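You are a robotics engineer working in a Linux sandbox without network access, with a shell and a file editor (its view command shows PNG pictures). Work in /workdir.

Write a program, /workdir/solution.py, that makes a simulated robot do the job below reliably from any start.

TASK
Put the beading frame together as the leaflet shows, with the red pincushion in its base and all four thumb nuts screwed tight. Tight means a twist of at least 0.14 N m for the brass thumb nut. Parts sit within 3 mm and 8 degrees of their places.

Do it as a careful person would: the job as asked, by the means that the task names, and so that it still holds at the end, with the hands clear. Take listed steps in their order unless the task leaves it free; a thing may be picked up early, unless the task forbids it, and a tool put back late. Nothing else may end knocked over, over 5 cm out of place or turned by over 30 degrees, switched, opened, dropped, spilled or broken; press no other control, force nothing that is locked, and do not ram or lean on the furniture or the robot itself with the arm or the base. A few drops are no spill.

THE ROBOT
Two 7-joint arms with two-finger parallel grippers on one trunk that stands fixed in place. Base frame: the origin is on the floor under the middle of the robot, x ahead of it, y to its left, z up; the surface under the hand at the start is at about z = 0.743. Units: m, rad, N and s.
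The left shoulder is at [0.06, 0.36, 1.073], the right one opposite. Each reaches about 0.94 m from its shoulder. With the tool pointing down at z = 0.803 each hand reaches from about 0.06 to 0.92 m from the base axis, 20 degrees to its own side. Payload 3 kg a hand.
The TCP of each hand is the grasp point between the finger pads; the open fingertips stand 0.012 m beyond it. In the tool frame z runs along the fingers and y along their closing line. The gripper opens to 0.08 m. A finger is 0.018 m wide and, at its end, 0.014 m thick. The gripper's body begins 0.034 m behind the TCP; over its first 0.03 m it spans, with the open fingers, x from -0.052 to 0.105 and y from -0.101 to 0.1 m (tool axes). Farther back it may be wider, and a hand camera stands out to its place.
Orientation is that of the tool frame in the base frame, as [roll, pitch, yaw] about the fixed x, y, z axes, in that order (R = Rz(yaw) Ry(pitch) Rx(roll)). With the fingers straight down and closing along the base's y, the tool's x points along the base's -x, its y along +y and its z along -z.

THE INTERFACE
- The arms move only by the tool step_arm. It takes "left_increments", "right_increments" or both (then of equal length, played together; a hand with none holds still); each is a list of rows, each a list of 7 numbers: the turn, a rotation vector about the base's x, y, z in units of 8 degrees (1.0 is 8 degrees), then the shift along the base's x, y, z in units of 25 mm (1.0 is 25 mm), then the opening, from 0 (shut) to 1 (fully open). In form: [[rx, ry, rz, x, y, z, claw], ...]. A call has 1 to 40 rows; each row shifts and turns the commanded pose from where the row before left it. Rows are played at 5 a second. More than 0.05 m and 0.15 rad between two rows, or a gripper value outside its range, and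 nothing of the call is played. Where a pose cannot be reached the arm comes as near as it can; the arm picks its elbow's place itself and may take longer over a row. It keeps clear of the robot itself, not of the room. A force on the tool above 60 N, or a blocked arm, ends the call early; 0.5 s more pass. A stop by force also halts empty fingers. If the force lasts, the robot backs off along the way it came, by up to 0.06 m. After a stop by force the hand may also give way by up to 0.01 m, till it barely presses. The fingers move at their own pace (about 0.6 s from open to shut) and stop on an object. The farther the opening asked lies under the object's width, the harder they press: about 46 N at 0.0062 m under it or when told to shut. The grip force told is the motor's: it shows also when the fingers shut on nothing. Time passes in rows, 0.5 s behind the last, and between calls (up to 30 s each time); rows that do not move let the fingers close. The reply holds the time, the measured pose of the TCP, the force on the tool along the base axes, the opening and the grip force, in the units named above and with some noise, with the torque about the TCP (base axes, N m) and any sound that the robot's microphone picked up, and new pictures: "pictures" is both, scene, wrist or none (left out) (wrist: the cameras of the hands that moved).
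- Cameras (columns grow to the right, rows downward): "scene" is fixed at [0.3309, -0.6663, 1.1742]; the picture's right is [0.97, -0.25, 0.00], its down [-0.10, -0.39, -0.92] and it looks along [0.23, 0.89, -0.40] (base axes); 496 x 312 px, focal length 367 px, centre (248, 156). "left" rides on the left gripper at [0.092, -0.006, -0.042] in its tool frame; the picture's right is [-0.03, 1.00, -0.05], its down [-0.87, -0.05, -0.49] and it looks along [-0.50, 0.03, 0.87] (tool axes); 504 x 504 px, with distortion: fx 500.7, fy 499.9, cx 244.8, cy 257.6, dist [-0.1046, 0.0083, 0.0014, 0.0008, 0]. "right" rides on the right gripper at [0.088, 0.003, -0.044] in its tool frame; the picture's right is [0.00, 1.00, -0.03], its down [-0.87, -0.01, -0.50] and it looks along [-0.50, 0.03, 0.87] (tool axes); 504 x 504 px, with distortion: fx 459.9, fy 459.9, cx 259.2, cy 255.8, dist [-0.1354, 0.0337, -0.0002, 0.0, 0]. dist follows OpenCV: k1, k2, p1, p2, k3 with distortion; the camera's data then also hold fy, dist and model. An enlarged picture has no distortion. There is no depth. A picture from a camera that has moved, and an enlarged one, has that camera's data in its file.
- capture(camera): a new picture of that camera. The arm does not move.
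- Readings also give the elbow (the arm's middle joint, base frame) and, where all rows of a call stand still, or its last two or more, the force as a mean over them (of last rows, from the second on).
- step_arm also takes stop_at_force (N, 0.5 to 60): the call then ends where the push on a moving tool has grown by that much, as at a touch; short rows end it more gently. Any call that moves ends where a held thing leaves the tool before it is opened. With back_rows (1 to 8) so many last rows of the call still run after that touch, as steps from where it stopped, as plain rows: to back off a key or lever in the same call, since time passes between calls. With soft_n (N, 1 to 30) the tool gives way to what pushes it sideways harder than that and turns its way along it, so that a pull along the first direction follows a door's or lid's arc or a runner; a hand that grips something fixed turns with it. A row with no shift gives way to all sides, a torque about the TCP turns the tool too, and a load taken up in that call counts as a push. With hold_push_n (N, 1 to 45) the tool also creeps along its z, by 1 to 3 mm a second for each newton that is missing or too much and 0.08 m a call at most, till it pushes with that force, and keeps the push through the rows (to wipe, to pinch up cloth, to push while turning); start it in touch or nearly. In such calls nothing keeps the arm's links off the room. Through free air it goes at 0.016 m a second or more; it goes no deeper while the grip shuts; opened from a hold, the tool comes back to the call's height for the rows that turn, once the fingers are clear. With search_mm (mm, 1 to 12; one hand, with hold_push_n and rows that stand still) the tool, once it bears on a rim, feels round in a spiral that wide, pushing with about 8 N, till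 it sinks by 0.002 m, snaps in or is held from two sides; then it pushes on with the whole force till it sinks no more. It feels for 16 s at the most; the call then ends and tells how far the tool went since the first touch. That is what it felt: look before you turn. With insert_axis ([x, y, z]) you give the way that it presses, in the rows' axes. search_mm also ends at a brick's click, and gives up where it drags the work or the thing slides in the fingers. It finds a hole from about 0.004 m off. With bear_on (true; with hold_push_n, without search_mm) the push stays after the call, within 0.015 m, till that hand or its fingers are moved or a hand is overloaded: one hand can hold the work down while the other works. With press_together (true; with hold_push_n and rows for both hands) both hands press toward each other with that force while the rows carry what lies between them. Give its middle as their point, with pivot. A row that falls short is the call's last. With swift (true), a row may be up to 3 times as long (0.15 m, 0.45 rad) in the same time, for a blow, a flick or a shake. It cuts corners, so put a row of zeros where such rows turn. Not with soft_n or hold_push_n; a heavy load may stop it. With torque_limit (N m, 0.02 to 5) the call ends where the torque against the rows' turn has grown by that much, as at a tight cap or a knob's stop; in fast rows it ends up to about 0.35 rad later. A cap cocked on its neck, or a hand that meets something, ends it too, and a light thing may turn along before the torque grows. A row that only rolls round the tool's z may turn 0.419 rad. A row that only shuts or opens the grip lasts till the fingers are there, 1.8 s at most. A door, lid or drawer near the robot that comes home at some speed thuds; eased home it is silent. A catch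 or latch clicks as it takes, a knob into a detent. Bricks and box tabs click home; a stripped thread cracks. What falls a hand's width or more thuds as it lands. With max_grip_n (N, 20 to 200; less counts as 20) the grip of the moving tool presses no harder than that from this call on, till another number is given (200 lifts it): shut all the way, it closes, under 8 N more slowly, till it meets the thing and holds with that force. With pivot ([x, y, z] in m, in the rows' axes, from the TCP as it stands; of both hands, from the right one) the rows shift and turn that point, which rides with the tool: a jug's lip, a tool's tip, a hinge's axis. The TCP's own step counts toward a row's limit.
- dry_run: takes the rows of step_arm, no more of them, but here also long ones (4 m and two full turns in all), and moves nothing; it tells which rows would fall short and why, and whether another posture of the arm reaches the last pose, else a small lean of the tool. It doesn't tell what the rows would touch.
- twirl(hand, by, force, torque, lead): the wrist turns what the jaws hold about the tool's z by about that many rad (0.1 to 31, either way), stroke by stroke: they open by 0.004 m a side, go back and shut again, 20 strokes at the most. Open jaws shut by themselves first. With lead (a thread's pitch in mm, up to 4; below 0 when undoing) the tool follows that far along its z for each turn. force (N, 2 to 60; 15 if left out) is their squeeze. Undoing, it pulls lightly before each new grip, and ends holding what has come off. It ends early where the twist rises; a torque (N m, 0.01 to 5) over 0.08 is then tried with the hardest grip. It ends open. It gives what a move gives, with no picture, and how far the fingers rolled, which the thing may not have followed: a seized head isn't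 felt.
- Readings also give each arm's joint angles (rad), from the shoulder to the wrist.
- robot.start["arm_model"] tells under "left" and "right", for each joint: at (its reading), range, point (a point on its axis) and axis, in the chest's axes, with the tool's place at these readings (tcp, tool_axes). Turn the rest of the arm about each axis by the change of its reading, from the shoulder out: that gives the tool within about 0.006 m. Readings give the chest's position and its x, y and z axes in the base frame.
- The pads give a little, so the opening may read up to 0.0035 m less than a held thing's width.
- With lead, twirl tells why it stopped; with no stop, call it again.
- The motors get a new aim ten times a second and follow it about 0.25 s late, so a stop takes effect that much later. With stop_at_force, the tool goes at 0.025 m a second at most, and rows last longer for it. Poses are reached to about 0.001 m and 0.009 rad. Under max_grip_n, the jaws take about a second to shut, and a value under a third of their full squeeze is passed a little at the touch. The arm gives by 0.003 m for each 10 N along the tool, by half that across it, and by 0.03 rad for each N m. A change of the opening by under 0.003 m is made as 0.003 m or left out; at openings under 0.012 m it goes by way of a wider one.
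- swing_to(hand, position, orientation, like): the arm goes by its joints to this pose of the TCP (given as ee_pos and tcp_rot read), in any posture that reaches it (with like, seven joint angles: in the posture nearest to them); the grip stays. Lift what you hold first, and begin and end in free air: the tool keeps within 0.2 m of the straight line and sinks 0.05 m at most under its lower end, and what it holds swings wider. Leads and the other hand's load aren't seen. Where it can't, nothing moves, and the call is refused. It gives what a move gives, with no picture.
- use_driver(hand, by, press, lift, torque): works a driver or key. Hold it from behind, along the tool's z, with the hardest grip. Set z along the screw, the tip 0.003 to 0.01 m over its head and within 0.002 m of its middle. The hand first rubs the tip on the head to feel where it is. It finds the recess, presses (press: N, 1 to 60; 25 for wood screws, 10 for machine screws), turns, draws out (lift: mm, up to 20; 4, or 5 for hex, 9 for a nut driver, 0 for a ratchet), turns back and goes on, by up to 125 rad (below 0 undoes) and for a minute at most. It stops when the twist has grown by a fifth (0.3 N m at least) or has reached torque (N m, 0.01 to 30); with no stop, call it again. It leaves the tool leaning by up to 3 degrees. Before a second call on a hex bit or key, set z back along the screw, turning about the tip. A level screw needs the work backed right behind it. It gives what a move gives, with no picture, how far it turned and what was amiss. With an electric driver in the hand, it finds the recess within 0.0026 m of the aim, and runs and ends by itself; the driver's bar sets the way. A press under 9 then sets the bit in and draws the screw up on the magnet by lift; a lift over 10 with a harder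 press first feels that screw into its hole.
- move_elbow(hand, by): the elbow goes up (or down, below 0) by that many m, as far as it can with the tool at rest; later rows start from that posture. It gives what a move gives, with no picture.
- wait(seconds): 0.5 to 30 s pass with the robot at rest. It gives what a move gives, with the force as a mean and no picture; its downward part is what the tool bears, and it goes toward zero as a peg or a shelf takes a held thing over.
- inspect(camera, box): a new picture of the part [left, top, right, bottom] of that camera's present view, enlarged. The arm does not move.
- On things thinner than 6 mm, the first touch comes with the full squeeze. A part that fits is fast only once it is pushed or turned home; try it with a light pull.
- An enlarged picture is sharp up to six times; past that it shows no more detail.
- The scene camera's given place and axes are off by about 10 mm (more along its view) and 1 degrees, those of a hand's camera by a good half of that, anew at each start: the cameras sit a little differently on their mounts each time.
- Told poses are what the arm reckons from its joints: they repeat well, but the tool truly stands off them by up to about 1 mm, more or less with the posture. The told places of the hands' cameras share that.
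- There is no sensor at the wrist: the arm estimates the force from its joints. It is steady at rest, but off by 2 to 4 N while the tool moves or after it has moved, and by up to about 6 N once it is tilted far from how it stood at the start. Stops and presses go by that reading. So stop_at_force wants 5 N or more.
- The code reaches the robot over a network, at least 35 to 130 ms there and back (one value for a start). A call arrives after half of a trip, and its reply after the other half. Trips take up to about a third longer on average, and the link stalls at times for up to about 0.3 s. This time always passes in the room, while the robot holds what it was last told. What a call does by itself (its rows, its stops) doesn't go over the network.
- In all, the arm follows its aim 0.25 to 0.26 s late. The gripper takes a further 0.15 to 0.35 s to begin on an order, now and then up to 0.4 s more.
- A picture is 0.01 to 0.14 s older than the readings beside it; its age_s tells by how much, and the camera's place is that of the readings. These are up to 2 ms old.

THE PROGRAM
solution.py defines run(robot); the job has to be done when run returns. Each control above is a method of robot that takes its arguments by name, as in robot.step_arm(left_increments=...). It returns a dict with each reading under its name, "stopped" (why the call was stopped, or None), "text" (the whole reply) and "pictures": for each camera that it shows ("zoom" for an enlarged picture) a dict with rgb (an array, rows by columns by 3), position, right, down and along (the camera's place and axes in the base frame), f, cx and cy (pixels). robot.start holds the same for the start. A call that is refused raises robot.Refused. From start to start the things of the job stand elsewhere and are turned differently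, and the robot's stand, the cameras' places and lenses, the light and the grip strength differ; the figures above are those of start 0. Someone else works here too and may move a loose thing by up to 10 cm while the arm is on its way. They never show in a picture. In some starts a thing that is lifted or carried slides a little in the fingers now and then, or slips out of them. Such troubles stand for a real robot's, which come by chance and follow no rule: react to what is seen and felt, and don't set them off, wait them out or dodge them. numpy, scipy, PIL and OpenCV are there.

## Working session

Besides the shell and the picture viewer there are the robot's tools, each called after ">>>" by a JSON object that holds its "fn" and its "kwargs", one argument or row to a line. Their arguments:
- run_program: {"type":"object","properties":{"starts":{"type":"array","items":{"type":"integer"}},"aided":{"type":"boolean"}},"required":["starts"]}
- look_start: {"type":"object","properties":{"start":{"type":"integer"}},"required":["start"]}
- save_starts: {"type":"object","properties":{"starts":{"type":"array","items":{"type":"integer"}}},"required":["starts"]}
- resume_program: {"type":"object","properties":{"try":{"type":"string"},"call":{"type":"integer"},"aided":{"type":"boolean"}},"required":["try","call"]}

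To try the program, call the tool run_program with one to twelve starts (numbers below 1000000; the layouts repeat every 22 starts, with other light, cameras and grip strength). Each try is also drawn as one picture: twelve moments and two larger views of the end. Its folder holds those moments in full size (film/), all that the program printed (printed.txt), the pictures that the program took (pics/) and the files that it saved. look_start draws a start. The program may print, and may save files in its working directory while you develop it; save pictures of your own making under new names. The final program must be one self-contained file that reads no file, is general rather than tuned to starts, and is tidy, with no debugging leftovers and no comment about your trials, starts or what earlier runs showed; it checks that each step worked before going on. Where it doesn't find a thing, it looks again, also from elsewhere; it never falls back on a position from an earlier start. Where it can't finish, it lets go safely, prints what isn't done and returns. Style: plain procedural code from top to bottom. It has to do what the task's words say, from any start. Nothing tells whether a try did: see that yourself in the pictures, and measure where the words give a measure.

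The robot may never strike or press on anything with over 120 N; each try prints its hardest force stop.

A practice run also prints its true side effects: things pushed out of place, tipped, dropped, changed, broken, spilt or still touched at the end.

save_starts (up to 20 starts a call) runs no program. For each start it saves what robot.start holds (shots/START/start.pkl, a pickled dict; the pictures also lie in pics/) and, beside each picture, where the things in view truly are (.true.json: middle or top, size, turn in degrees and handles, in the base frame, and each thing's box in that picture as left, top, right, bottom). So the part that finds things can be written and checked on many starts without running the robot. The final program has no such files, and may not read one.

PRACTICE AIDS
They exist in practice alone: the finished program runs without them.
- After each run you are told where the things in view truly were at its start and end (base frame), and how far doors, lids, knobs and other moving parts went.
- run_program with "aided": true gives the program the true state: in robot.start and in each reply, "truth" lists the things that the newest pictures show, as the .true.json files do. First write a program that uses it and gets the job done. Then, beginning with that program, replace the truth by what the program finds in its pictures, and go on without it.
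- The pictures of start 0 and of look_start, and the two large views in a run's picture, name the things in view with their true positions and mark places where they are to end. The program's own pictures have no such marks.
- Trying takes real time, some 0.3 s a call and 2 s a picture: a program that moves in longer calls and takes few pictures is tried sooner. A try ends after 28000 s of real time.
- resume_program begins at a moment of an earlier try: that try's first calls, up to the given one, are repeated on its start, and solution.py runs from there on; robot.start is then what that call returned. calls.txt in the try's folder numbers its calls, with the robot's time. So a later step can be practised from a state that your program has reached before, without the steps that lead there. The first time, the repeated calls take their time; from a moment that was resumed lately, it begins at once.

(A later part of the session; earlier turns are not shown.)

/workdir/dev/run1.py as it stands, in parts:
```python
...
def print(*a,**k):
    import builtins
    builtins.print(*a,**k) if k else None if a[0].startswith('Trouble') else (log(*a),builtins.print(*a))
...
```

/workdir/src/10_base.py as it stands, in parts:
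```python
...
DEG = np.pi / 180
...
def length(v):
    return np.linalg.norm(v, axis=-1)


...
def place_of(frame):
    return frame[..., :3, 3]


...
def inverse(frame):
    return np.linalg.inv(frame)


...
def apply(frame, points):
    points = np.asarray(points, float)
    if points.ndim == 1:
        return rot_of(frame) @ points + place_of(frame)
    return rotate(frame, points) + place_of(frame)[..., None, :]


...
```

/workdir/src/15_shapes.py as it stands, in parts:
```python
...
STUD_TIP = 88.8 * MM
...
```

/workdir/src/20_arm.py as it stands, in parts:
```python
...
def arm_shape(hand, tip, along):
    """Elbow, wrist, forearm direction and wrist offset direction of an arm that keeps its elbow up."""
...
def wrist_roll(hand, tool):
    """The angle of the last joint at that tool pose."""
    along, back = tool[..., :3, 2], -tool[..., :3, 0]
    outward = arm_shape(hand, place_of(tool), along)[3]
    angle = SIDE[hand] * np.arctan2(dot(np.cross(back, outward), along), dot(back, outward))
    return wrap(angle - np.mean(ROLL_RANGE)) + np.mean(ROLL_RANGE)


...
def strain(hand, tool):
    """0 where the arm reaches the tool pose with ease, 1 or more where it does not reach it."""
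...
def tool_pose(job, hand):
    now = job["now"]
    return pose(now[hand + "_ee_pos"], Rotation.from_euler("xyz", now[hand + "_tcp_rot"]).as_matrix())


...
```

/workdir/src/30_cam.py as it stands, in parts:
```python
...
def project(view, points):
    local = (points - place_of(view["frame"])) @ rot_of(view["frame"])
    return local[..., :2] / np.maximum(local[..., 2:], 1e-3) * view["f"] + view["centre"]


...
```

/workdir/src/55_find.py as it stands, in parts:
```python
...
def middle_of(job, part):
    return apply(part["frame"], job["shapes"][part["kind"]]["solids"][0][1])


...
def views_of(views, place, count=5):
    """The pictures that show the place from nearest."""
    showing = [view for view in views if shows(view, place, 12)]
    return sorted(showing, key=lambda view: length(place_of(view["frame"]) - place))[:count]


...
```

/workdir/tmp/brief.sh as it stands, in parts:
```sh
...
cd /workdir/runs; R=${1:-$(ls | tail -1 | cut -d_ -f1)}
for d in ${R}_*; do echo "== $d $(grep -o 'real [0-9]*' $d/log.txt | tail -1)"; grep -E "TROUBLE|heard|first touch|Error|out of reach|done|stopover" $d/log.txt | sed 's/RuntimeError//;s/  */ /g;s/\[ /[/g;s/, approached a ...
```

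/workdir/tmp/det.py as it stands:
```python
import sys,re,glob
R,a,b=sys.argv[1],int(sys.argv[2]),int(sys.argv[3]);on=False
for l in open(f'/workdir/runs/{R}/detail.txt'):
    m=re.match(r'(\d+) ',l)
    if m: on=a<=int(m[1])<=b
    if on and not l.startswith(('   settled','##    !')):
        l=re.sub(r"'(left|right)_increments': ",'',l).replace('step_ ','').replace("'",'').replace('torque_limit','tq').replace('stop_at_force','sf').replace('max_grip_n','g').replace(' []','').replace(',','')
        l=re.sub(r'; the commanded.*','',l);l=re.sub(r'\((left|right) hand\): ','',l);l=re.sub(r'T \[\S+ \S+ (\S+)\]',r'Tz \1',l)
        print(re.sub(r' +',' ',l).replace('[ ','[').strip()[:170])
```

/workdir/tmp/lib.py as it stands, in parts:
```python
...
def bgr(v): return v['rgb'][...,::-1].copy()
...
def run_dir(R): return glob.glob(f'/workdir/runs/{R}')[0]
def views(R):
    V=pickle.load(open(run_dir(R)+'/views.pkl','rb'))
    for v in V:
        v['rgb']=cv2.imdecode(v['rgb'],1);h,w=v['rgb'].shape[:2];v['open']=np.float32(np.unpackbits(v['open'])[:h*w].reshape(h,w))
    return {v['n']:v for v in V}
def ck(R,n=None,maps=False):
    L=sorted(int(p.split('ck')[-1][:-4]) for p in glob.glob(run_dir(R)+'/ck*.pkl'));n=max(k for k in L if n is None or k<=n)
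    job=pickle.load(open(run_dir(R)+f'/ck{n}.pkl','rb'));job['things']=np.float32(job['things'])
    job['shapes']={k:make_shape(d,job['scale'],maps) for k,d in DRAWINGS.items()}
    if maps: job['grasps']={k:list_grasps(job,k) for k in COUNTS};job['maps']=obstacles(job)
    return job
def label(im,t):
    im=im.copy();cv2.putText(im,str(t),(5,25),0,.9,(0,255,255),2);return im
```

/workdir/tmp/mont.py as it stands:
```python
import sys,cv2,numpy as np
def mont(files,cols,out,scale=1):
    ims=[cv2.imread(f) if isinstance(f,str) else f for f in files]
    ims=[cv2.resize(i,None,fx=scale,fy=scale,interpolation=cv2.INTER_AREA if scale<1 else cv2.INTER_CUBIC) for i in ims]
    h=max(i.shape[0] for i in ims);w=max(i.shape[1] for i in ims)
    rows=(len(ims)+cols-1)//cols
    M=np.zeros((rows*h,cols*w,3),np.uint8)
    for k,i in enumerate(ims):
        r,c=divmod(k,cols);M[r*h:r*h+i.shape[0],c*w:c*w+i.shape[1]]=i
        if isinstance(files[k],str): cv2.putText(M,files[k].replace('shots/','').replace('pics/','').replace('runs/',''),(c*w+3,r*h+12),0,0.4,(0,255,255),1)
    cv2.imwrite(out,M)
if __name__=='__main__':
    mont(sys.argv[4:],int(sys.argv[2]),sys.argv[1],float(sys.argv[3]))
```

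```bash
cd /workdir
for s in 1 6 8 15; do echo == $s; grep -v "no cushion can\|nowhere" runs/017_start$s/log.txt | grep -E "^[0-9]+ .*(exam|TAKE|TROU|!|stock)" | sed 's/RuntimeError//;s/  */ /g;s/\[ /[/g' | cut -c1-80; done; python3 tmp/det.py 017_start8 115 119;  python3 tmp/det.py 017_start15 221 224; python3 tmp/det.py 017_start3 146 151;  grep -E "^(2[5-9]|3[0-9]|40)[0-9] " runs/017_start9/log.txt | sed 's/RuntimeError//;s/  */ /g;s/\[ /[/g' | cut -c1-100
```

```text
== 1
97 stock [647.7 240.7 761.7] 0.9953 [('c', 60), ('l', 69), ('l', 68), ('l', 67),
107 examine cushion [-13.2 0.8 11.1] tilt 62 0.00
119 stock [647.7 240.7 761.7] 0.9953 [('l', 69), ('l', 68), ('l', 67), ('l', 63)
119 TROUBLE ('the cushion is not where it was seen')
134 stock [647.6 240.5 761.7] 0.9953 [('l', 69), ('l', 68), ('l', 67), ('l', 63)
171 stock [647.6 240.6 761.7] 0.9953 [('c', 35), ('l', 70), ('l', 68), ('l', 67)
== 6
91 stock [662.9 56.8 759.3] 0.9928 [('c', 39), ('l', 63), ('l', 62), ('l', 61), 
104 examine cushion [-0.7 -0. 0.4] tilt 0 0.46
104 TAKE cushion right [838.1 -294.2 769.7] cost 0.3 tilt 8 open 57 
121 stock [662.9 56.8 759.3] 0.9928 [('l', 64), ('l', 63), ('l', 63), ('l', 57),
121 TROUBLE ('the cushion has moved')
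136 stock [662.3 57.5 759.3] 0.9928 [('l', 64), ('l', 63), ('l', 63), ('l', 57),
167 stock [662.7 57. 759.3] 0.9928 [('l', 61), ('l', 61), ('l', 60), ('l', 58), 
179 stock [663.2 56.9 759.3] 0.9928 [('l', 70), ('l', 69), ('l', 61), ('l', 60),
194 stock [662.2 57.4 759.3] 0.9928 [('l', 70), ('l', 69), ('l', 61), ('l', 60),
207 stock [662.3 58.2 759.3] 0.9928 [('l', 70), ('l', 69), ('l', 61), ('l', 60),
223 stock [662.3 58.2 759.3] 0.9928 [('l', 70), ('l', 69), ('l', 61), ('l', 60),
236 stock [662.3 58.2 759.3] 0.9928 [('l', 70), ('l', 66), ('l', 65), ('l', 63),
256 stock [662.3 58.2 759.3] 0.9928 [('l', 70), ('l', 66), ('l', 65), ('l', 63),
273 stock [662.3 58.2 759.3] 0.9928 [('l', 70), ('l', 66), ('l', 65), ('l', 63),
== 8
88 stock [705.3 47.1 772.6] 0.9550 [('c', 65), ('l', 62), ('l', 62), ('l', 61), 
101 examine cushion [0.9 -0.6 -2.6] tilt 0 0.53
101 TAKE cushion right [426. -81.8 783.5] cost 0.6 tilt 22 open 55 
118 TROUBLE ('the right hand did not get there: out of reach')
131 examine cushion [1. -0.7 0.7] tilt 0 0.00
143 stock [705.3 47.1 772.6] 0.9550 [('l', 62), ('l', 62), ('l', 61), ('l', 60),
143 TROUBLE ('the cushion is not where it was seen')
155 stock [706. 46.5 772.6] 0.9550 [('l', 62), ('l', 62), ('l', 60), ('l', 58), 
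183 stock [705.7 46.6 772.6] 0.9550 [('c', 52), ('l', 59), ('l', 57), ('l', 57),
== 15
100 stock [582.1 285.8 761.4] 0.9266 [('c', 50), ('l', 61), ('l', 61), ('l', 60)
115 examine cushion [-1.4 0.5 -4.1] tilt 0 0.51
115 TAKE cushion left [398.5 116.9 772. ] cost 0.4 tilt 15 open 54 
133 stock [582.1 285.8 761.4] 0.9266 [('l', 61), ('l', 61), ('l', 60), ('l', 59)
133 TROUBLE ('the cushion has moved')
146 stock [581.8 286.6 761.4] 0.9266 [('l', 61), ('l', 61), ('l', 60), ('l', 59)
186 stock [582. 286.1 761.4] 0.9266 [('c', 30), ('l', 59), ('l', 58), ('l', 58),
203 examine cushion [9.7 18.2 2.6] tilt 60 0.14
216 stock [582. 286.1 761.4] 0.9266 [('l', 59), ('l', 58), ('l', 58), ('l', 57),
216 TROUBLE ('the cushion is not where it was seen')
223 TROUBLE ('the left hand did not get there: out of reach')
236 stock [580.7 286.5 761.4] 0.9266 [('l', 59), ('l', 58), ('l', 58), ('l', 57)
250 stock [580.7 286.5 761.4] 0.9266 [('l', 59), ('l', 58), ('l', 58), ('l', 57)
268 stock [580.7 286.5 761.4] 0.9266 [('l', 59), ('l', 58), ('l', 58), ('l', 57)
281 stock [580.7 286.5 761.4] 0.9266 [('l', 68), ('l', 67), ('l', 66), ('l', 65)
299 stock [580.7 286.5 761.4] 0.9266 [('l', 68), ('l', 67), ('l', 66), ('l', 65)
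304 TROUBLE ('the left hand did not get there: out of reach')
117 233.5 r {40} [574.5 11.6 1028.7] F [-0.6 -0.3 0.5] Tz -0.07 w 0.0551
118 234.7 r {3} [596.7 11.7 1022.4] F [0.1 -0.7 -0.5] Tz -0.2 w 0.0551
## TROUBLE RuntimeError(the right hand did not get there: out of reach)
119 242.9 r {37} [401.1 -359.5 1199.7] F [1.6 0.2 0.4] Tz -0.18 w 0.0551
222 430.2 l {40} [693. 260.3 1042.1] F [0.5 0.7 -2.0] Tz 0.03 w 0.0799
223 431.3 l {2} [703.3 265.9 1043.3] F [0.0 -0.1 -1.4] Tz -0.01 w 0.0799
## TROUBLE RuntimeError(the left hand did not get there: out of reach)
224 439.9 l {40} [495.7 150.5 1015.8] F [1.3 0.9 -1.2] Tz -0.07 w 0.0799
146 259.9 r {1} [753.3 -201.6 874.4] F [-3.3 1.0 1.5] Tz -0.01 w 0.0357
149 263.3 r {2 sf: 10} [753.3 -201.4 837.5] F [-3.5 0.6 1.0] Tz -0.01 w 0.0328
150 265.2 r {1 sf: 10} [753.5 -201.4 820.3] F [-2.3 0.6 2.4] Tz 0.02 w 0.0328 ["stopped in row 1 the force on the tool changed by as much as was asked
151 266.1 r {2} [753.3 -201.6 872.4] F [-4.1 0.1 -0.7] Tz -0.05 w 0.0328
## TROUBLE RuntimeError(something kept the fingers from the leg)
259 examine leg [1.5 0. 0.7] tilt 0 0.48
259 TAKE leg left [642.1 126.5 819.7] cost 0.6 tilt 0 open 33 
266 TROUBLE ('the leg left the fingers')
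278 stock [667.8 345. 771.5] 0.9520 [('l', 53), ('l', 45), ('s', 67), ('s', 65), ('r', 68), ('r', 66
288 examine leg [0. -0.2 -0.1] tilt 0 0.46
288 TAKE leg left [714.7 109.2 818.9] cost 0.6 tilt 0 open 33 
298 hold [-0. -0.2 -0.2] [0. -0. -0.] 0.74 w 0.0184
306 seat [650.6 237.3 772.2] [0.6 0.4 0.7] [-0. 0. 0.] 0.30 0.58 tilt 0
309 hold [0. 0. 0.7] [-0. 0. 0.] 0.61 w 0.0184
316 lower [0.4 -0. -0.7] [-0.1 0.2 -0. ]
325 sits [0.3 0.4 -0.2] [0.1 0.1 -0.2] 0.52 t 472.7 real 397
339 examine leg [1.8 -0.3 1.1] tilt 90 0.39
339 TAKE leg left [577.4 210.7 762.1] cost 3.0 tilt 45 open 33 
349 hold [0.2 -0.1 0.9] [0. -1.1 0. ] 0.75 w 0.019
349 TROUBLE ('the leg cannot be brought there as it is held')
349 TROUBLE ('the leg cannot be brought there as it is held')
349 TROUBLE ('the leg cannot be brought there as it is held')
355 hold [0.1 0.2 0.2] [-0. -0. 0.] 0.81 w 0.019
369 examine leg [-0.4 1.7 0.9] tilt 1 0.37
369 TAKE leg left [440.7 0.6 815.2] cost 0.7 tilt 8 open 33 
380 hold [0.1 -0. 0.7] [0. 0. -0.] 0.39 w 0.0184
386 seat [574.9 401.3 772.6] [1.5 0.5 1.1] [0. 0. -0.] 0.18 0.52 tilt 7
389 hold [0.1 -0. 0.5] [0. 0. -0.] 0.56 w 0.0184
396 lower [0.2 -0.4 -0.7] [0.1 0. -0.2]
405 sits [1.6 0.7 0.8] [0. 0. -0.2] 0.43 t 603.7 real 471
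```

```bash
cd /workdir/tmp; cat > a.py <<'E'
from lib import *
ims=[]
for s in(1,6,8,15):
    V=views(f'017_start{s}');job=ck(f'017_start{s}');N=sorted(V);last=None
    for n in N:
        T=[t for t in V[n]['truth'] if 'pinc' in t['name']]
        if T and T[0]!=last: last=T[0];print(s,n,last['centre'],last['tilt'],last['yaw'],last['size'],last['foot_top_z'])
    c=np.array(last['centre']);P=[p for p in job['loose'] if p['kind']=='cushion']
    print([(middle_of(job,p),np.arccos(p['frame'][2,2])/DEG,p['score']) for p in P])
    W=views_of([V[n] for n in N if n>115],c,3)
    for v in W:
        q=project(v,c);r=.045*v['f']/length(c-place_of(v['frame']));k=170/r
        ims.append(label(cv2.warpAffine(bgr(v),np.array([[k,0,170-k*q[0]],[0,k,170-k*q[1]]]),(340,340),flags=cv2.INTER_CUBIC),f"{s}:{v['n']}"))
mont(ims,6,'/tmp/m.png',.75)
E
python3 a.py
```

```text
1 9 [0.405, -0.039, 0.76] 0 -99.0 [0.043, 0.043, 0.048] [0.736, 0.784]
1 101 [0.361, -0.077, 0.76] 180 -3.0 [0.043, 0.043, 0.048] [0.736, 0.784]
[(array([ 0.589, -0.485,  0.756]), np.float64(61.61987580608756), 0.3504430730637157)]
6 9 [0.839, -0.294, 0.758] 0 -132.0 [0.043, 0.043, 0.048] [0.734, 0.781]
6 107 [0.865, -0.369, 0.751] 67 -150.0 [0.043, 0.043, 0.048] [0.716, 0.786]
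[]
8 9 [0.425, -0.082, 0.771] 0 -92.0 [0.041, 0.041, 0.046] [0.748, 0.794]
8 104 [0.36, -0.084, 0.765] 67 -87.0 [0.041, 0.041, 0.046] [0.736, 0.793]
[(array([ 0.35 , -0.085,  0.771]), np.float64(62.910679706721496), np.float64(0.5167293095179879))]
15 9 [0.398, 0.117, 0.76] 0 44.0 [0.04, 0.04, 0.044] [0.738, 0.782]
15 120 [0.389, 0.054, 0.754] 67 19.0 [0.04, 0.04, 0.044] [0.719, 0.788]
[]
```

View /tmp/m.png

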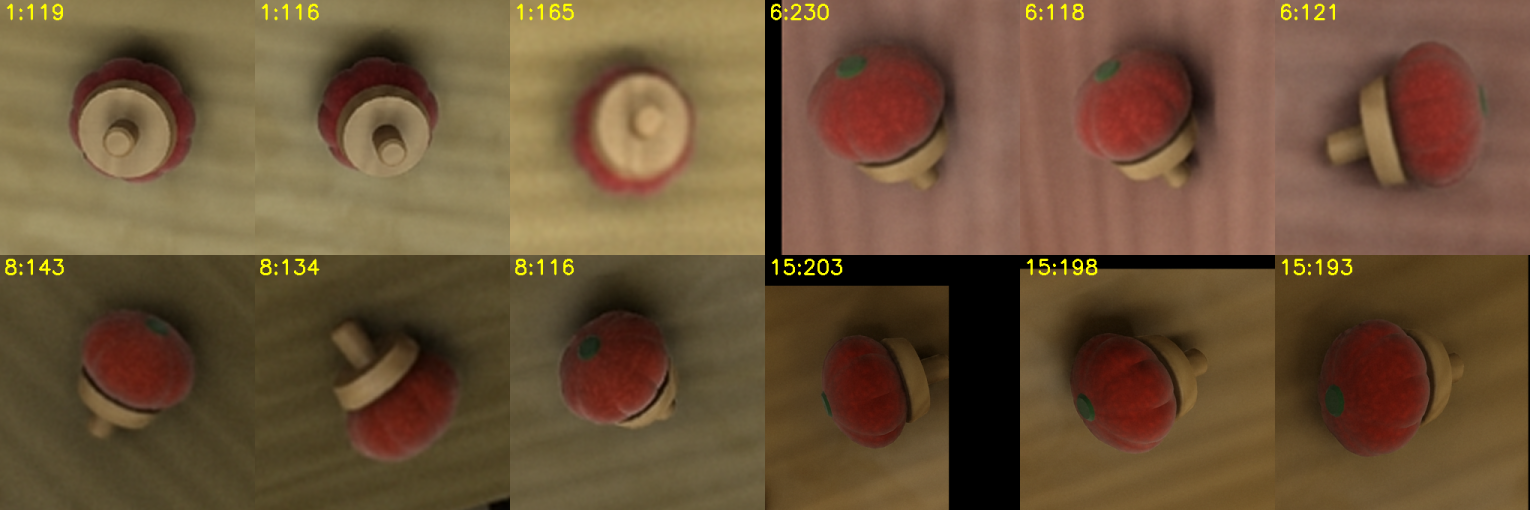

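```bash
cd /workdir/tmp; grep -E "TAKE|exam" ../runs/017_start3/log.txt | cut -c1-100; cat > a.py <<'E'
from lib import *
import re
np.set_printoptions(precision=1)
job=ck('017_start3',151);T=tool_pose(job,'right');T[:3,3]=[.7535,-.2014,.8203]
for p in job['loose']:
    if p['kind']=='leg': print(apply(inverse(T)@p['frame'],Z*STUD_TIP*job['scale'])*1e3)
print(T[2,:3]*100)
np.set_printoptions(precision=2)
for R,n,h in(('017_start8',118,'right'),('017_start15',223,'left'),('017_start15',304,'left')):
    job=ck(R,n);print(job['now'][h+'_joint angles'],wrist_roll(h,tool_pose(job,h)),strain(h,tool_pose(job,h)),job['now'][h+'_elbow'],arm_shape(h,place_of(tool_pose(job,h)),tool_pose(job,h)[:3,2])[0])
print(job['now']['arm_model']['left']['range'],job['now']['arm_model']['right']['range'][6])
for s in(5,9):
  for h in'lr':
    A=[];B=[]
    for l in open(f'../runs/017_start{s}/detail.txt'):
        m=re.match(r"\d+ \S+ step_ (\w) \{'\w+': (\d+)(.*?)\} .* T \[.*, (\S+)\] w (\S+)",l)
        if m and m[1]==h and int(m[2])>10:
            if '0.45' in m[3]:A.append(float(m[4]))
            elif .033<float(m[5])<.037:B.append(float(m[4]))
    if A: print(s,h,len(A),'fwd %.3f %.3f back %.3f %.3f'%(np.mean(A),np.std(A),np.mean(B),np.std(B)))
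for s,n in((5,930),(9,830)):
    L=sorted(int(p.split('ck')[-1][:-4]) for p in glob.glob(run_dir(f'017_start{s}')+'/ck*.pkl'))
    print([(j['held']['kind'][0],j['now'][j['held']['hand']+'_grip_force']) for k in L[:8] if (j:=ck(f'017_start{s}',k))['held']])
print(ck('013_start0')['now']['right_grip_force'])
E
python3 a.py
```

```text
104   examine cushion [ 0.1  0.6 -0.5] tilt 0 0.51
104 TAKE cushion right [507.4   6.  775.5] cost 0.3 tilt 8 open 56 
144   examine leg [ 0.3  0.5 -0.2] tilt 0 0.53
144 TAKE leg right [ 753.1 -201.6  813. ] cost 1.1 tilt 22 open 34 
165   examine leg [ 1.9 -0.6  0.4] tilt 1 0.55
165 TAKE leg right [ 809.6 -153.3  816.3] cost 1.3 tilt 16 open 34 
[ 12.9   0.5 -23.1]
[-37.9   0.9 -44.4]
[-37.7 -54.6 -44. ]
[ 13.2 -54.  -22.8]
[ 38.1   0.4 -92.5]
[-2.131, -0.757, 2.478, 1.171, 0.408, 1.744, -3.25] -3.051914450119404 0.26537156837966114 [0.244, -0.1631, 1.258] [ 0.27 -0.22  1.27]
[-2.358, -0.433, 2.391, 1.682, 0.321, 1.155, -3.192] -2.99518869310645 0.0 [0.232, 0.268, 1.335] [0.24 0.33 1.34]
[-1.311, 0.923, 1.532, 1.899, -0.958, 1.346, 2.066] 1.468452933703029 0.0 [0.205, 0.584, 1.261] [0.2  0.37 1.37]
[[-2.86234, 2.86234], [-1.72788, 1.72788], [-2.86234, 2.86234], [0.10472, 3.03687], [-2.86234, 2.86234], [-0.57596, 3.12414], [-3.64774, 2.07694]] [-3.64774, 2.07694]
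5 l 12 fwd 0.178 0.085 back 0.165 0.076
5 r 12 fwd -0.013 0.061 back -0.039 0.087
9 l 24 fwd -0.081 0.082 back -0.089 0.071
[('c', 15.6), ('l', 29.9), ('l', 30.2), ('l', 29.6)]
[('c', 18.0), ('l', 32.6), ('l', 33.0)]
45.9
```

```bash
cd /workdir && wc -l src/*.py dev/*.py && cat src/10_base.py src/15_shapes.py src/20_arm.py
```

```text
    94 src/10_base.py
   107 src/15_shapes.py
   141 src/20_arm.py
   146 src/30_cam.py
   204 src/40_fit.py
    83 src/50_relief.py
   193 src/55_find.py
   170 src/60_room.py
   165 src/65_plan.py
   290 src/70_act.py
   117 src/80_nuts.py
    86 src/90_main.py
    54 dev/collect.py
    73 dev/exp1.py
    52 dev/log.py
    10 dev/n1.py
    16 dev/n2.py
    17 dev/run1.py
    29 dev/t1.py
  2047 total
"""Assembles the beading frame: pincushion, four legs, two slats, two rollers, four thumb nuts."""
import itertools

import cv2
import numpy as np
from scipy import ndimage
from scipy.fft import fft2, ifft2
from scipy.optimize import least_squares, linear_sum_assignment
from scipy.spatial.transform import Rotation

HANDS = ("left", "right")
OTHER = {"left": "right", "right": "left"}
SIDE = {"left": 1.0, "right": -1.0}
X, Y, Z = np.eye(3)
DOWN = np.diag([-1.0, 1.0, -1.0])
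MM = 0.001
DEG = np.pi / 180
NOMINAL_TABLE = 0.743


# ---------------------------------------------------------------- poses (4 x 4 matrices)

def unit(v):
    return v / np.maximum(np.linalg.norm(v, axis=-1, keepdims=True), 1e-12)


def length(v):
    return np.linalg.norm(v, axis=-1)


def dot(a, b):
    return (a * b).sum(-1)


def wrap(angle, period=2 * np.pi):
    return (angle + period / 2) % period - period / 2


def turn(vector):
    return Rotation.from_rotvec(vector).as_matrix()


def turn_vector(rot):
    return Rotation.from_matrix(rot).as_rotvec()


def turn_between(a, b):
    axis = np.cross(a, b)
    return unit(axis) * np.arctan2(length(axis), dot(a, b))


def pose(place=(0, 0, 0), rot=np.eye(3)):
    place, rot = np.asarray(place, float), np.asarray(rot, float)
    out = np.zeros(np.broadcast_shapes(place.shape[:-1], rot.shape[:-2]) + (4, 4))
    out[..., :3, :3], out[..., :3, 3], out[..., 3, 3] = rot, place, 1
    return out


def place_of(frame):
    return frame[..., :3, 3]


def rot_of(frame):
    return frame[..., :3, :3]


def inverse(frame):
    return np.linalg.inv(frame)


def shifted(frame, by):
    return pose(place_of(frame) + by, rot_of(frame))


def nudged(frame, change):
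    """The frame after a small turn and shift in its own axes."""
    return frame @ pose(change[..., 3:6], turn(change[..., :3]))


def rotate(frame, vectors):
    return vectors @ np.swapaxes(rot_of(frame), -1, -2)


def apply(frame, points):
    points = np.asarray(points, float)
    if points.ndim == 1:
        return rot_of(frame) @ points + place_of(frame)
    return rotate(frame, points) + place_of(frame)[..., None, :]


def grid(*axes):
    return np.stack(np.meshgrid(*axes, indexing="ij"), -1).reshape(-1, len(axes))


# ---------------------------------------------------------------- shapes of the parts

# Millimetres at scale 1. Solids are (form, middle, half sizes). A "rod" runs along x; a "post" runs
# along z and has its lower and upper radius for half sizes.
# Holes are (form, middle of the rim, half width, side that it opens to).
DRAWINGS = {
    "base": {"solids": [("box", (0, 0, -13), (120, 90, 13))],
             "holes": [("box", (0, 0, 0), 5.7, 1)] + [("box", (x, y, 0), 6.6, 1) for x in (-95, 95) for y in (-65, 65)]},
    "leg": {"solids": [("box", (0, 0, 30), (10, 10, 30)), ("box", (0, 0, -6.8), (6, 6, 8.8)),
                       ("post", (0, 0, 73.8), (3, 3, 13.8)), ("post", (0, 0, 88.2), (3, 1.9, 0.6))],
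            "holes": []},
    "slat": {"solids": [("box", (0, 0, 0), (83, 12.1, 5))],
             "holes": [("post", (x, 0, 5 * side), 3.8, side) for x in (-65, 65) for side in (-1, 1)]},
    "roller": {"solids": [("rod", (0, 0, 0), (75.4, 11.5, 11.5))] + [("box", (x, 0, 0), (20, 11.1, 6)) for x in (-95, 95)],
               "holes": [("post", (x, 0, 6 * side), 3.8, side) for x in (-95, 95) for side in (-1, 1)]},
    "nut": {"solids": [("post", (0, 0, 1.25), (13, 13, 4.75)), ("post", (0, 0, 6.5), (13, 12.05, 0.5)),
                       ("post", (0, 0, -5.25), (9, 13, 1.75))],
            "holes": [("post", (0, 0, -7), 4.1, -1)]},
    "cushion": {"solids": [("ball", (0, 0, 19.2), (21.7, 21.7, 14.3)), ("post", (0, 0, 4), (15, 16.3, 4)),
                           ("post", (0, 0, -7.5), (5, 5, 7.5)), ("post", (0, 0, 33.3), (5.1, 5.1, 0.3))],
                "holes": []},
}
CORNER, OUTLINE, RIM, ROUNDED = 0, 1, 2, 3
ROUNDING = 0.95 * MM
STUD_TIP = 88.8 * MM


def ring(count, phase=0.0):
    angles = (np.arange(count) + phase) * 2 * np.pi / count
    return np.c_[np.cos(angles), np.sin(angles), np.zeros(count)]


def spread(half):
    count = int(np.clip(half / 1.5, min(5, half + 0.5), 24))
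    return ((np.arange(count) + 1) / (count + 1) * 2 - 1)[:, None] * half


def solid_edges(form, half):
    """Samples of a solid's edges: point, direction, the normals of both faces, and the kind of edge."""
    if form == "box":
        for axis, one, two in itertools.product(range(3), (-1, 1), (-1, 1)):
            along, first, second = np.roll(np.eye(3), -axis, axis=0) * [[1], [one], [two]]
            yield (first + second) * half + spread(half[axis]) * along, along, first, second, ROUNDED
    elif form == "post":
        lower, upper, height = half
        out, slope = ring(int(np.clip(upper * 3, 16, 36))), Z * (lower - upper) / (2 * height)
        yield out * upper + Z * height, np.cross(Z, out), out if height > 1 else Z, Z, CORNER
        if height > 1:
            yield out * lower - Z * height, np.cross(Z, out), unit(out + slope), -Z, CORNER
            for level in spread(height):
                yield (ring(32) * np.interp(level, [-height, height], [lower, upper]) + level * Z, Z,
                       ring(32, -0.5) + slope, ring(32, 0.5) + slope, OUTLINE)
    elif form == "rod":
        for *vectors, kind in solid_edges("post", np.roll(half, -1)):
            yield *(np.roll(v, 1, axis=-1) for v in vectors), kind
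    else:
        def globe(latitude, phase=0.0):
            return ring(24, phase) * np.cos(latitude * DEG) + Z * np.sin(latitude * DEG)
        for level in range(-75, 76, 15):
            for first, second in ((globe(level, -0.5), globe(level, 0.5)), (globe(level - 7.5), globe(level + 7.5))):
                yield globe(level) * half, np.zeros(3), unit(first / half), unit(second / half), OUTLINE


def hole_edges(form, half, side):
    if form == "box":
        for out in ring(4):
            yield out * half + spread(half) * np.cross(Z, out), np.cross(side * Z, out), side * Z, side * Z, RIM
    else:
        yield ring(20) * half, np.cross(side * Z, ring(20)), side * Z, side * Z, RIM


def skin_points(solids):
    """Points close together on the surface of the solids."""
    points = np.vstack([middle + grid(*(np.linspace(-size, size, int(size / 0.0007) + 2) for size in half)) for _, middle, half in solids])
    return points[abs(distance_to(solids, points) + 0.0006) < 0.0007]


def make_shape(drawing, scale, skin=False):
    samples = []
    for form, middle, half in drawing["solids"]:
        samples += [(middle, *edge) for edge in solid_edges(form, np.array(half, float))]
    for form, middle, half, side in drawing["holes"]:
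        samples += [(middle, *edge) for edge in hole_edges(form, half, side)]
    rows = np.vstack([np.hstack(np.broadcast_arrays((point + middle) * scale * MM, *rest)) for middle, point, *rest in samples])
    solids = [(form, np.array(middle) * scale * MM, np.array(half) * scale * MM) for form, middle, half in drawing["solids"]]
    return {"solids": solids, "skin": skin_points(solids) if skin else None, "points": rows[:, :3],
            "directions": rows[:, 3:6], "normals": (rows[:, 6:9], rows[:, 9:12]), "kinds": rows[:, 12]}


def distance_to(solids, points):
    """Signed distance of points, given in the solids' own frame, from the nearest of the solids."""
    nearest = np.full(points.shape[:-1], np.inf)
    for form, middle, half in solids:
        x, y, z = np.moveaxis(abs(points - middle), -1, 0)
        if form == "box":
            gaps = [x - half[0], y - half[1], z - half[2]]
        elif form == "post":
            gaps = [np.hypot(x, y) - np.interp(points[..., 2] - middle[2], [-half[2], half[2]], half[:2]), z - half[2]]
        elif form == "rod":
            gaps = [x - half[0], np.hypot(y, z) - half[2]]
        else:
            gaps = [length(points - middle) * (1 - 1 / (length((points - middle) / half) + 1e-9))]
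        outside = np.sqrt(sum(np.maximum(gap, 0) ** 2 for gap in gaps))
        nearest = np.minimum(nearest, outside + np.minimum(np.max(gaps, axis=0), 0))
    return nearest


# ---------------------------------------------------------------- the arms

UPPER_ARM, FOREARM, FOREARM_BEND = 0.3266, 0.3928, 0.2116
WRIST_OFFSET, TOOL_LENGTH = 0.088, 0.207
LONGEST_SPAN = 0.71
ROLL_RANGE = (-3.55, 1.98)
FULL_OPENING = 0.08


def shoulder(hand):
    return np.array([0.06, 0.36 * SIDE[hand], 1.073])


def arm_shape(hand, tip, along):
    """Elbow, wrist, forearm direction and wrist offset direction of an arm that keeps its elbow up."""
    flange = tip - TOOL_LENGTH * along
    forearm = unit((flange - shoulder(hand)) * [1, 1, 0]) - 0.35 * Z
    for _ in range(5):
        outward = unit(forearm - dot(forearm, along)[..., None] * along)
        wrist = flange - WRIST_OFFSET * outward
        line = unit(wrist - shoulder(hand))
        span = np.clip(length(wrist - shoulder(hand)), 0.1, UPPER_ARM + FOREARM - 1e-6)[..., None]
        part = (span ** 2 + UPPER_ARM ** 2 - FOREARM ** 2) / (2 * span)
        elbow = shoulder(hand) + part * line + np.sqrt(UPPER_ARM ** 2 - part ** 2) * unit(Z - line * line[..., 2:])
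        link = unit(wrist - elbow)
        forearm = np.cos(FOREARM_BEND) * link - np.sin(FOREARM_BEND) * unit(Z - link * link[..., 2:])
    return elbow, wrist, forearm, outward


def wrist_roll(hand, tool):
    """The angle of the last joint at that tool pose."""
    along, back = tool[..., :3, 2], -tool[..., :3, 0]
    outward = arm_shape(hand, place_of(tool), along)[3]
    angle = SIDE[hand] * np.arctan2(dot(np.cross(back, outward), along), dot(back, outward))
    return wrap(angle - np.mean(ROLL_RANGE)) + np.mean(ROLL_RANGE)


def rolled(hand, tip, along, roll):
    """The tool pose with that tip, direction and angle of the last joint."""
    outward = arm_shape(hand, tip, along)[3]
    across = SIDE[hand] * np.sin(roll) * np.cross(along, outward) - np.cos(roll) * outward
    return pose(tip, np.stack([across, np.cross(along, across), along], -1))


def strain(hand, tool):
    """0 where the arm reaches the tool pose with ease, 1 or more where it does not reach it."""
    along = tool[..., :3, 2]
    _, wrist, forearm, _ = arm_shape(hand, place_of(tool), along)
    span = length(wrist - shoulder(hand))
    radius = length((wrist - shoulder(hand))[..., :2])
    bend = np.arccos(np.clip(dot(forearm, along), -1, 1))
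    roll = abs(wrist_roll(hand, tool) - np.mean(ROLL_RANGE)) - np.ptp(ROLL_RANGE) / 2
    return np.max([1 + (span - LONGEST_SPAN) / 0.05, (0.30 - radius) / 0.08, (0.55 - bend) / 0.25, 1 + roll / 0.3, 0 * span], axis=0)


def tool_path(hand, start, end):
    """Tool poses along the straight line, turning the way that keeps the last joint in its range."""
    rolls = wrist_roll(hand, start), wrist_roll(hand, end)
    shift = place_of(end) - place_of(start)
    twist = turn_vector(rot_of(end) @ rot_of(start).T)
    steps = int(max(length(shift) / 0.035, length(twist) / 0.11, abs(rolls[1] - rolls[0]) / 0.11)) + 1
    share = np.linspace(0, 1, steps + 1)[1:, None]
    tips = place_of(start) + share * shift
    if abs(rolls[1] - rolls[0]) < 1.0:
        return pose(tips, turn(share * twist) @ rot_of(start))
    along = turn(share * turn_between(start[:3, 2], end[:3, 2])) @ start[:3, 2]
    return rolled(hand, tips, along, rolls[0] + share * (rolls[1] - rolls[0]))


def joint_axes(job, hand):
    """Direction and a point of each joint's axis as the arm stands now."""
    model, chain, axes = job["now"]["arm_model"][hand], pose(job["now"]["chest position"]), []
    for axis, point, change in zip(unit(np.array(model["axis"])), np.array(model["point"]),
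                                   np.subtract(job["now"][hand + "_joint angles"], model["at"])):
        axes.append((rotate(chain, axis), apply(chain, point)))
        chain = chain @ pose(point, turn(axis * change)) @ pose(-point)
    return axes


def call(job, control, **arguments):
    reply = getattr(job["robot"], control)(**arguments)
    job["now"].update(reply)
    job["at_rest"] = control in ("wait", "inspect")
    return reply


def tool_pose(job, hand):
    now = job["now"]
    return pose(now[hand + "_ee_pos"], Rotation.from_euler("xyz", now[hand + "_tcp_rot"]).as_matrix())


def holding(job, hand):
    return job["held"] if job["held"] and job["held"]["hand"] == hand else None


def follow(job, hand, path, exact=True, **options):
    """Plays the tool poses as rows. Tells whether a stop that the options ask for ended the move."""
    rows, last = [], job["aim"][hand]
    for tool in path:
        twist, shift = turn_vector(rot_of(tool) @ rot_of(last).T), place_of(tool) - place_of(last)
        parts = int(max(length(twist) / 0.135, length(shift) / 0.045)) + 1
        rows += [[*(twist / (8 * DEG) / parts), *(shift / 0.025 / parts), job["opening"][hand] / FULL_OPENING]] * parts
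        last = tool
    for first in range(0, len(rows), 40):
        stopped = call(job, "step_arm", **{hand + "_increments": np.array(rows[first:first + 40]).tolist()}, **options)["stopped"]
        if stopped:
            break
    reached = tool_pose(job, hand)
    astray = length(place_of(reached) - place_of(last)) > 0.006 or length(turn_vector(rot_of(reached) @ rot_of(last).T)) > 0.06
    job["aim"][hand] = reached if stopped or astray or "hold_push_n" in options else last
    if (held := holding(job, hand)) and (job["now"][hand + "_grip_width"] < 0.5 * held["width"] or "left the tool" in str(stopped)):
        job.update(held=None, last_seen=place_of(reached), searches=0)
        job["opening"][hand] = FULL_OPENING
        raise RuntimeError(f"the {held['kind']} left the fingers")
    if (stopped or astray and exact) and not options.keys() & {"stop_at_force", "torque_limit", "hold_push_n"}:
        raise RuntimeError(f"the {hand} hand did not get there: {stopped or 'out of reach'}")
    return bool(stopped)


def move(job, hand, tool, **options):
    return follow(job, hand, tool_path(hand, job["aim"][hand], tool), **options)




def settle(job, hand, tool, tolerance=0.3 * MM, **options):
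    """Moves to the pose and takes out the sideways error that friction in the joints leaves."""
    for _ in range(6):
        if move(job, hand, tool, **options):
            return True
        reached = tool_pose(job, hand)
        shift, twist = place_of(reached) - place_of(tool), turn_vector(rot_of(reached) @ rot_of(tool).T)
        if length(shift[:2]) < tolerance and abs(twist[2]) < tolerance / 0.08:
            break
        job["aim"][hand] = pose(place_of(tool) + 0.6 * shift, turn(0.5 * twist) @ rot_of(tool))
    return False


def set_opening(job, hand, opening, **options):
    job["opening"][hand] = min(opening, FULL_OPENING)
    follow(job, hand, [job["aim"][hand]], **options)
```

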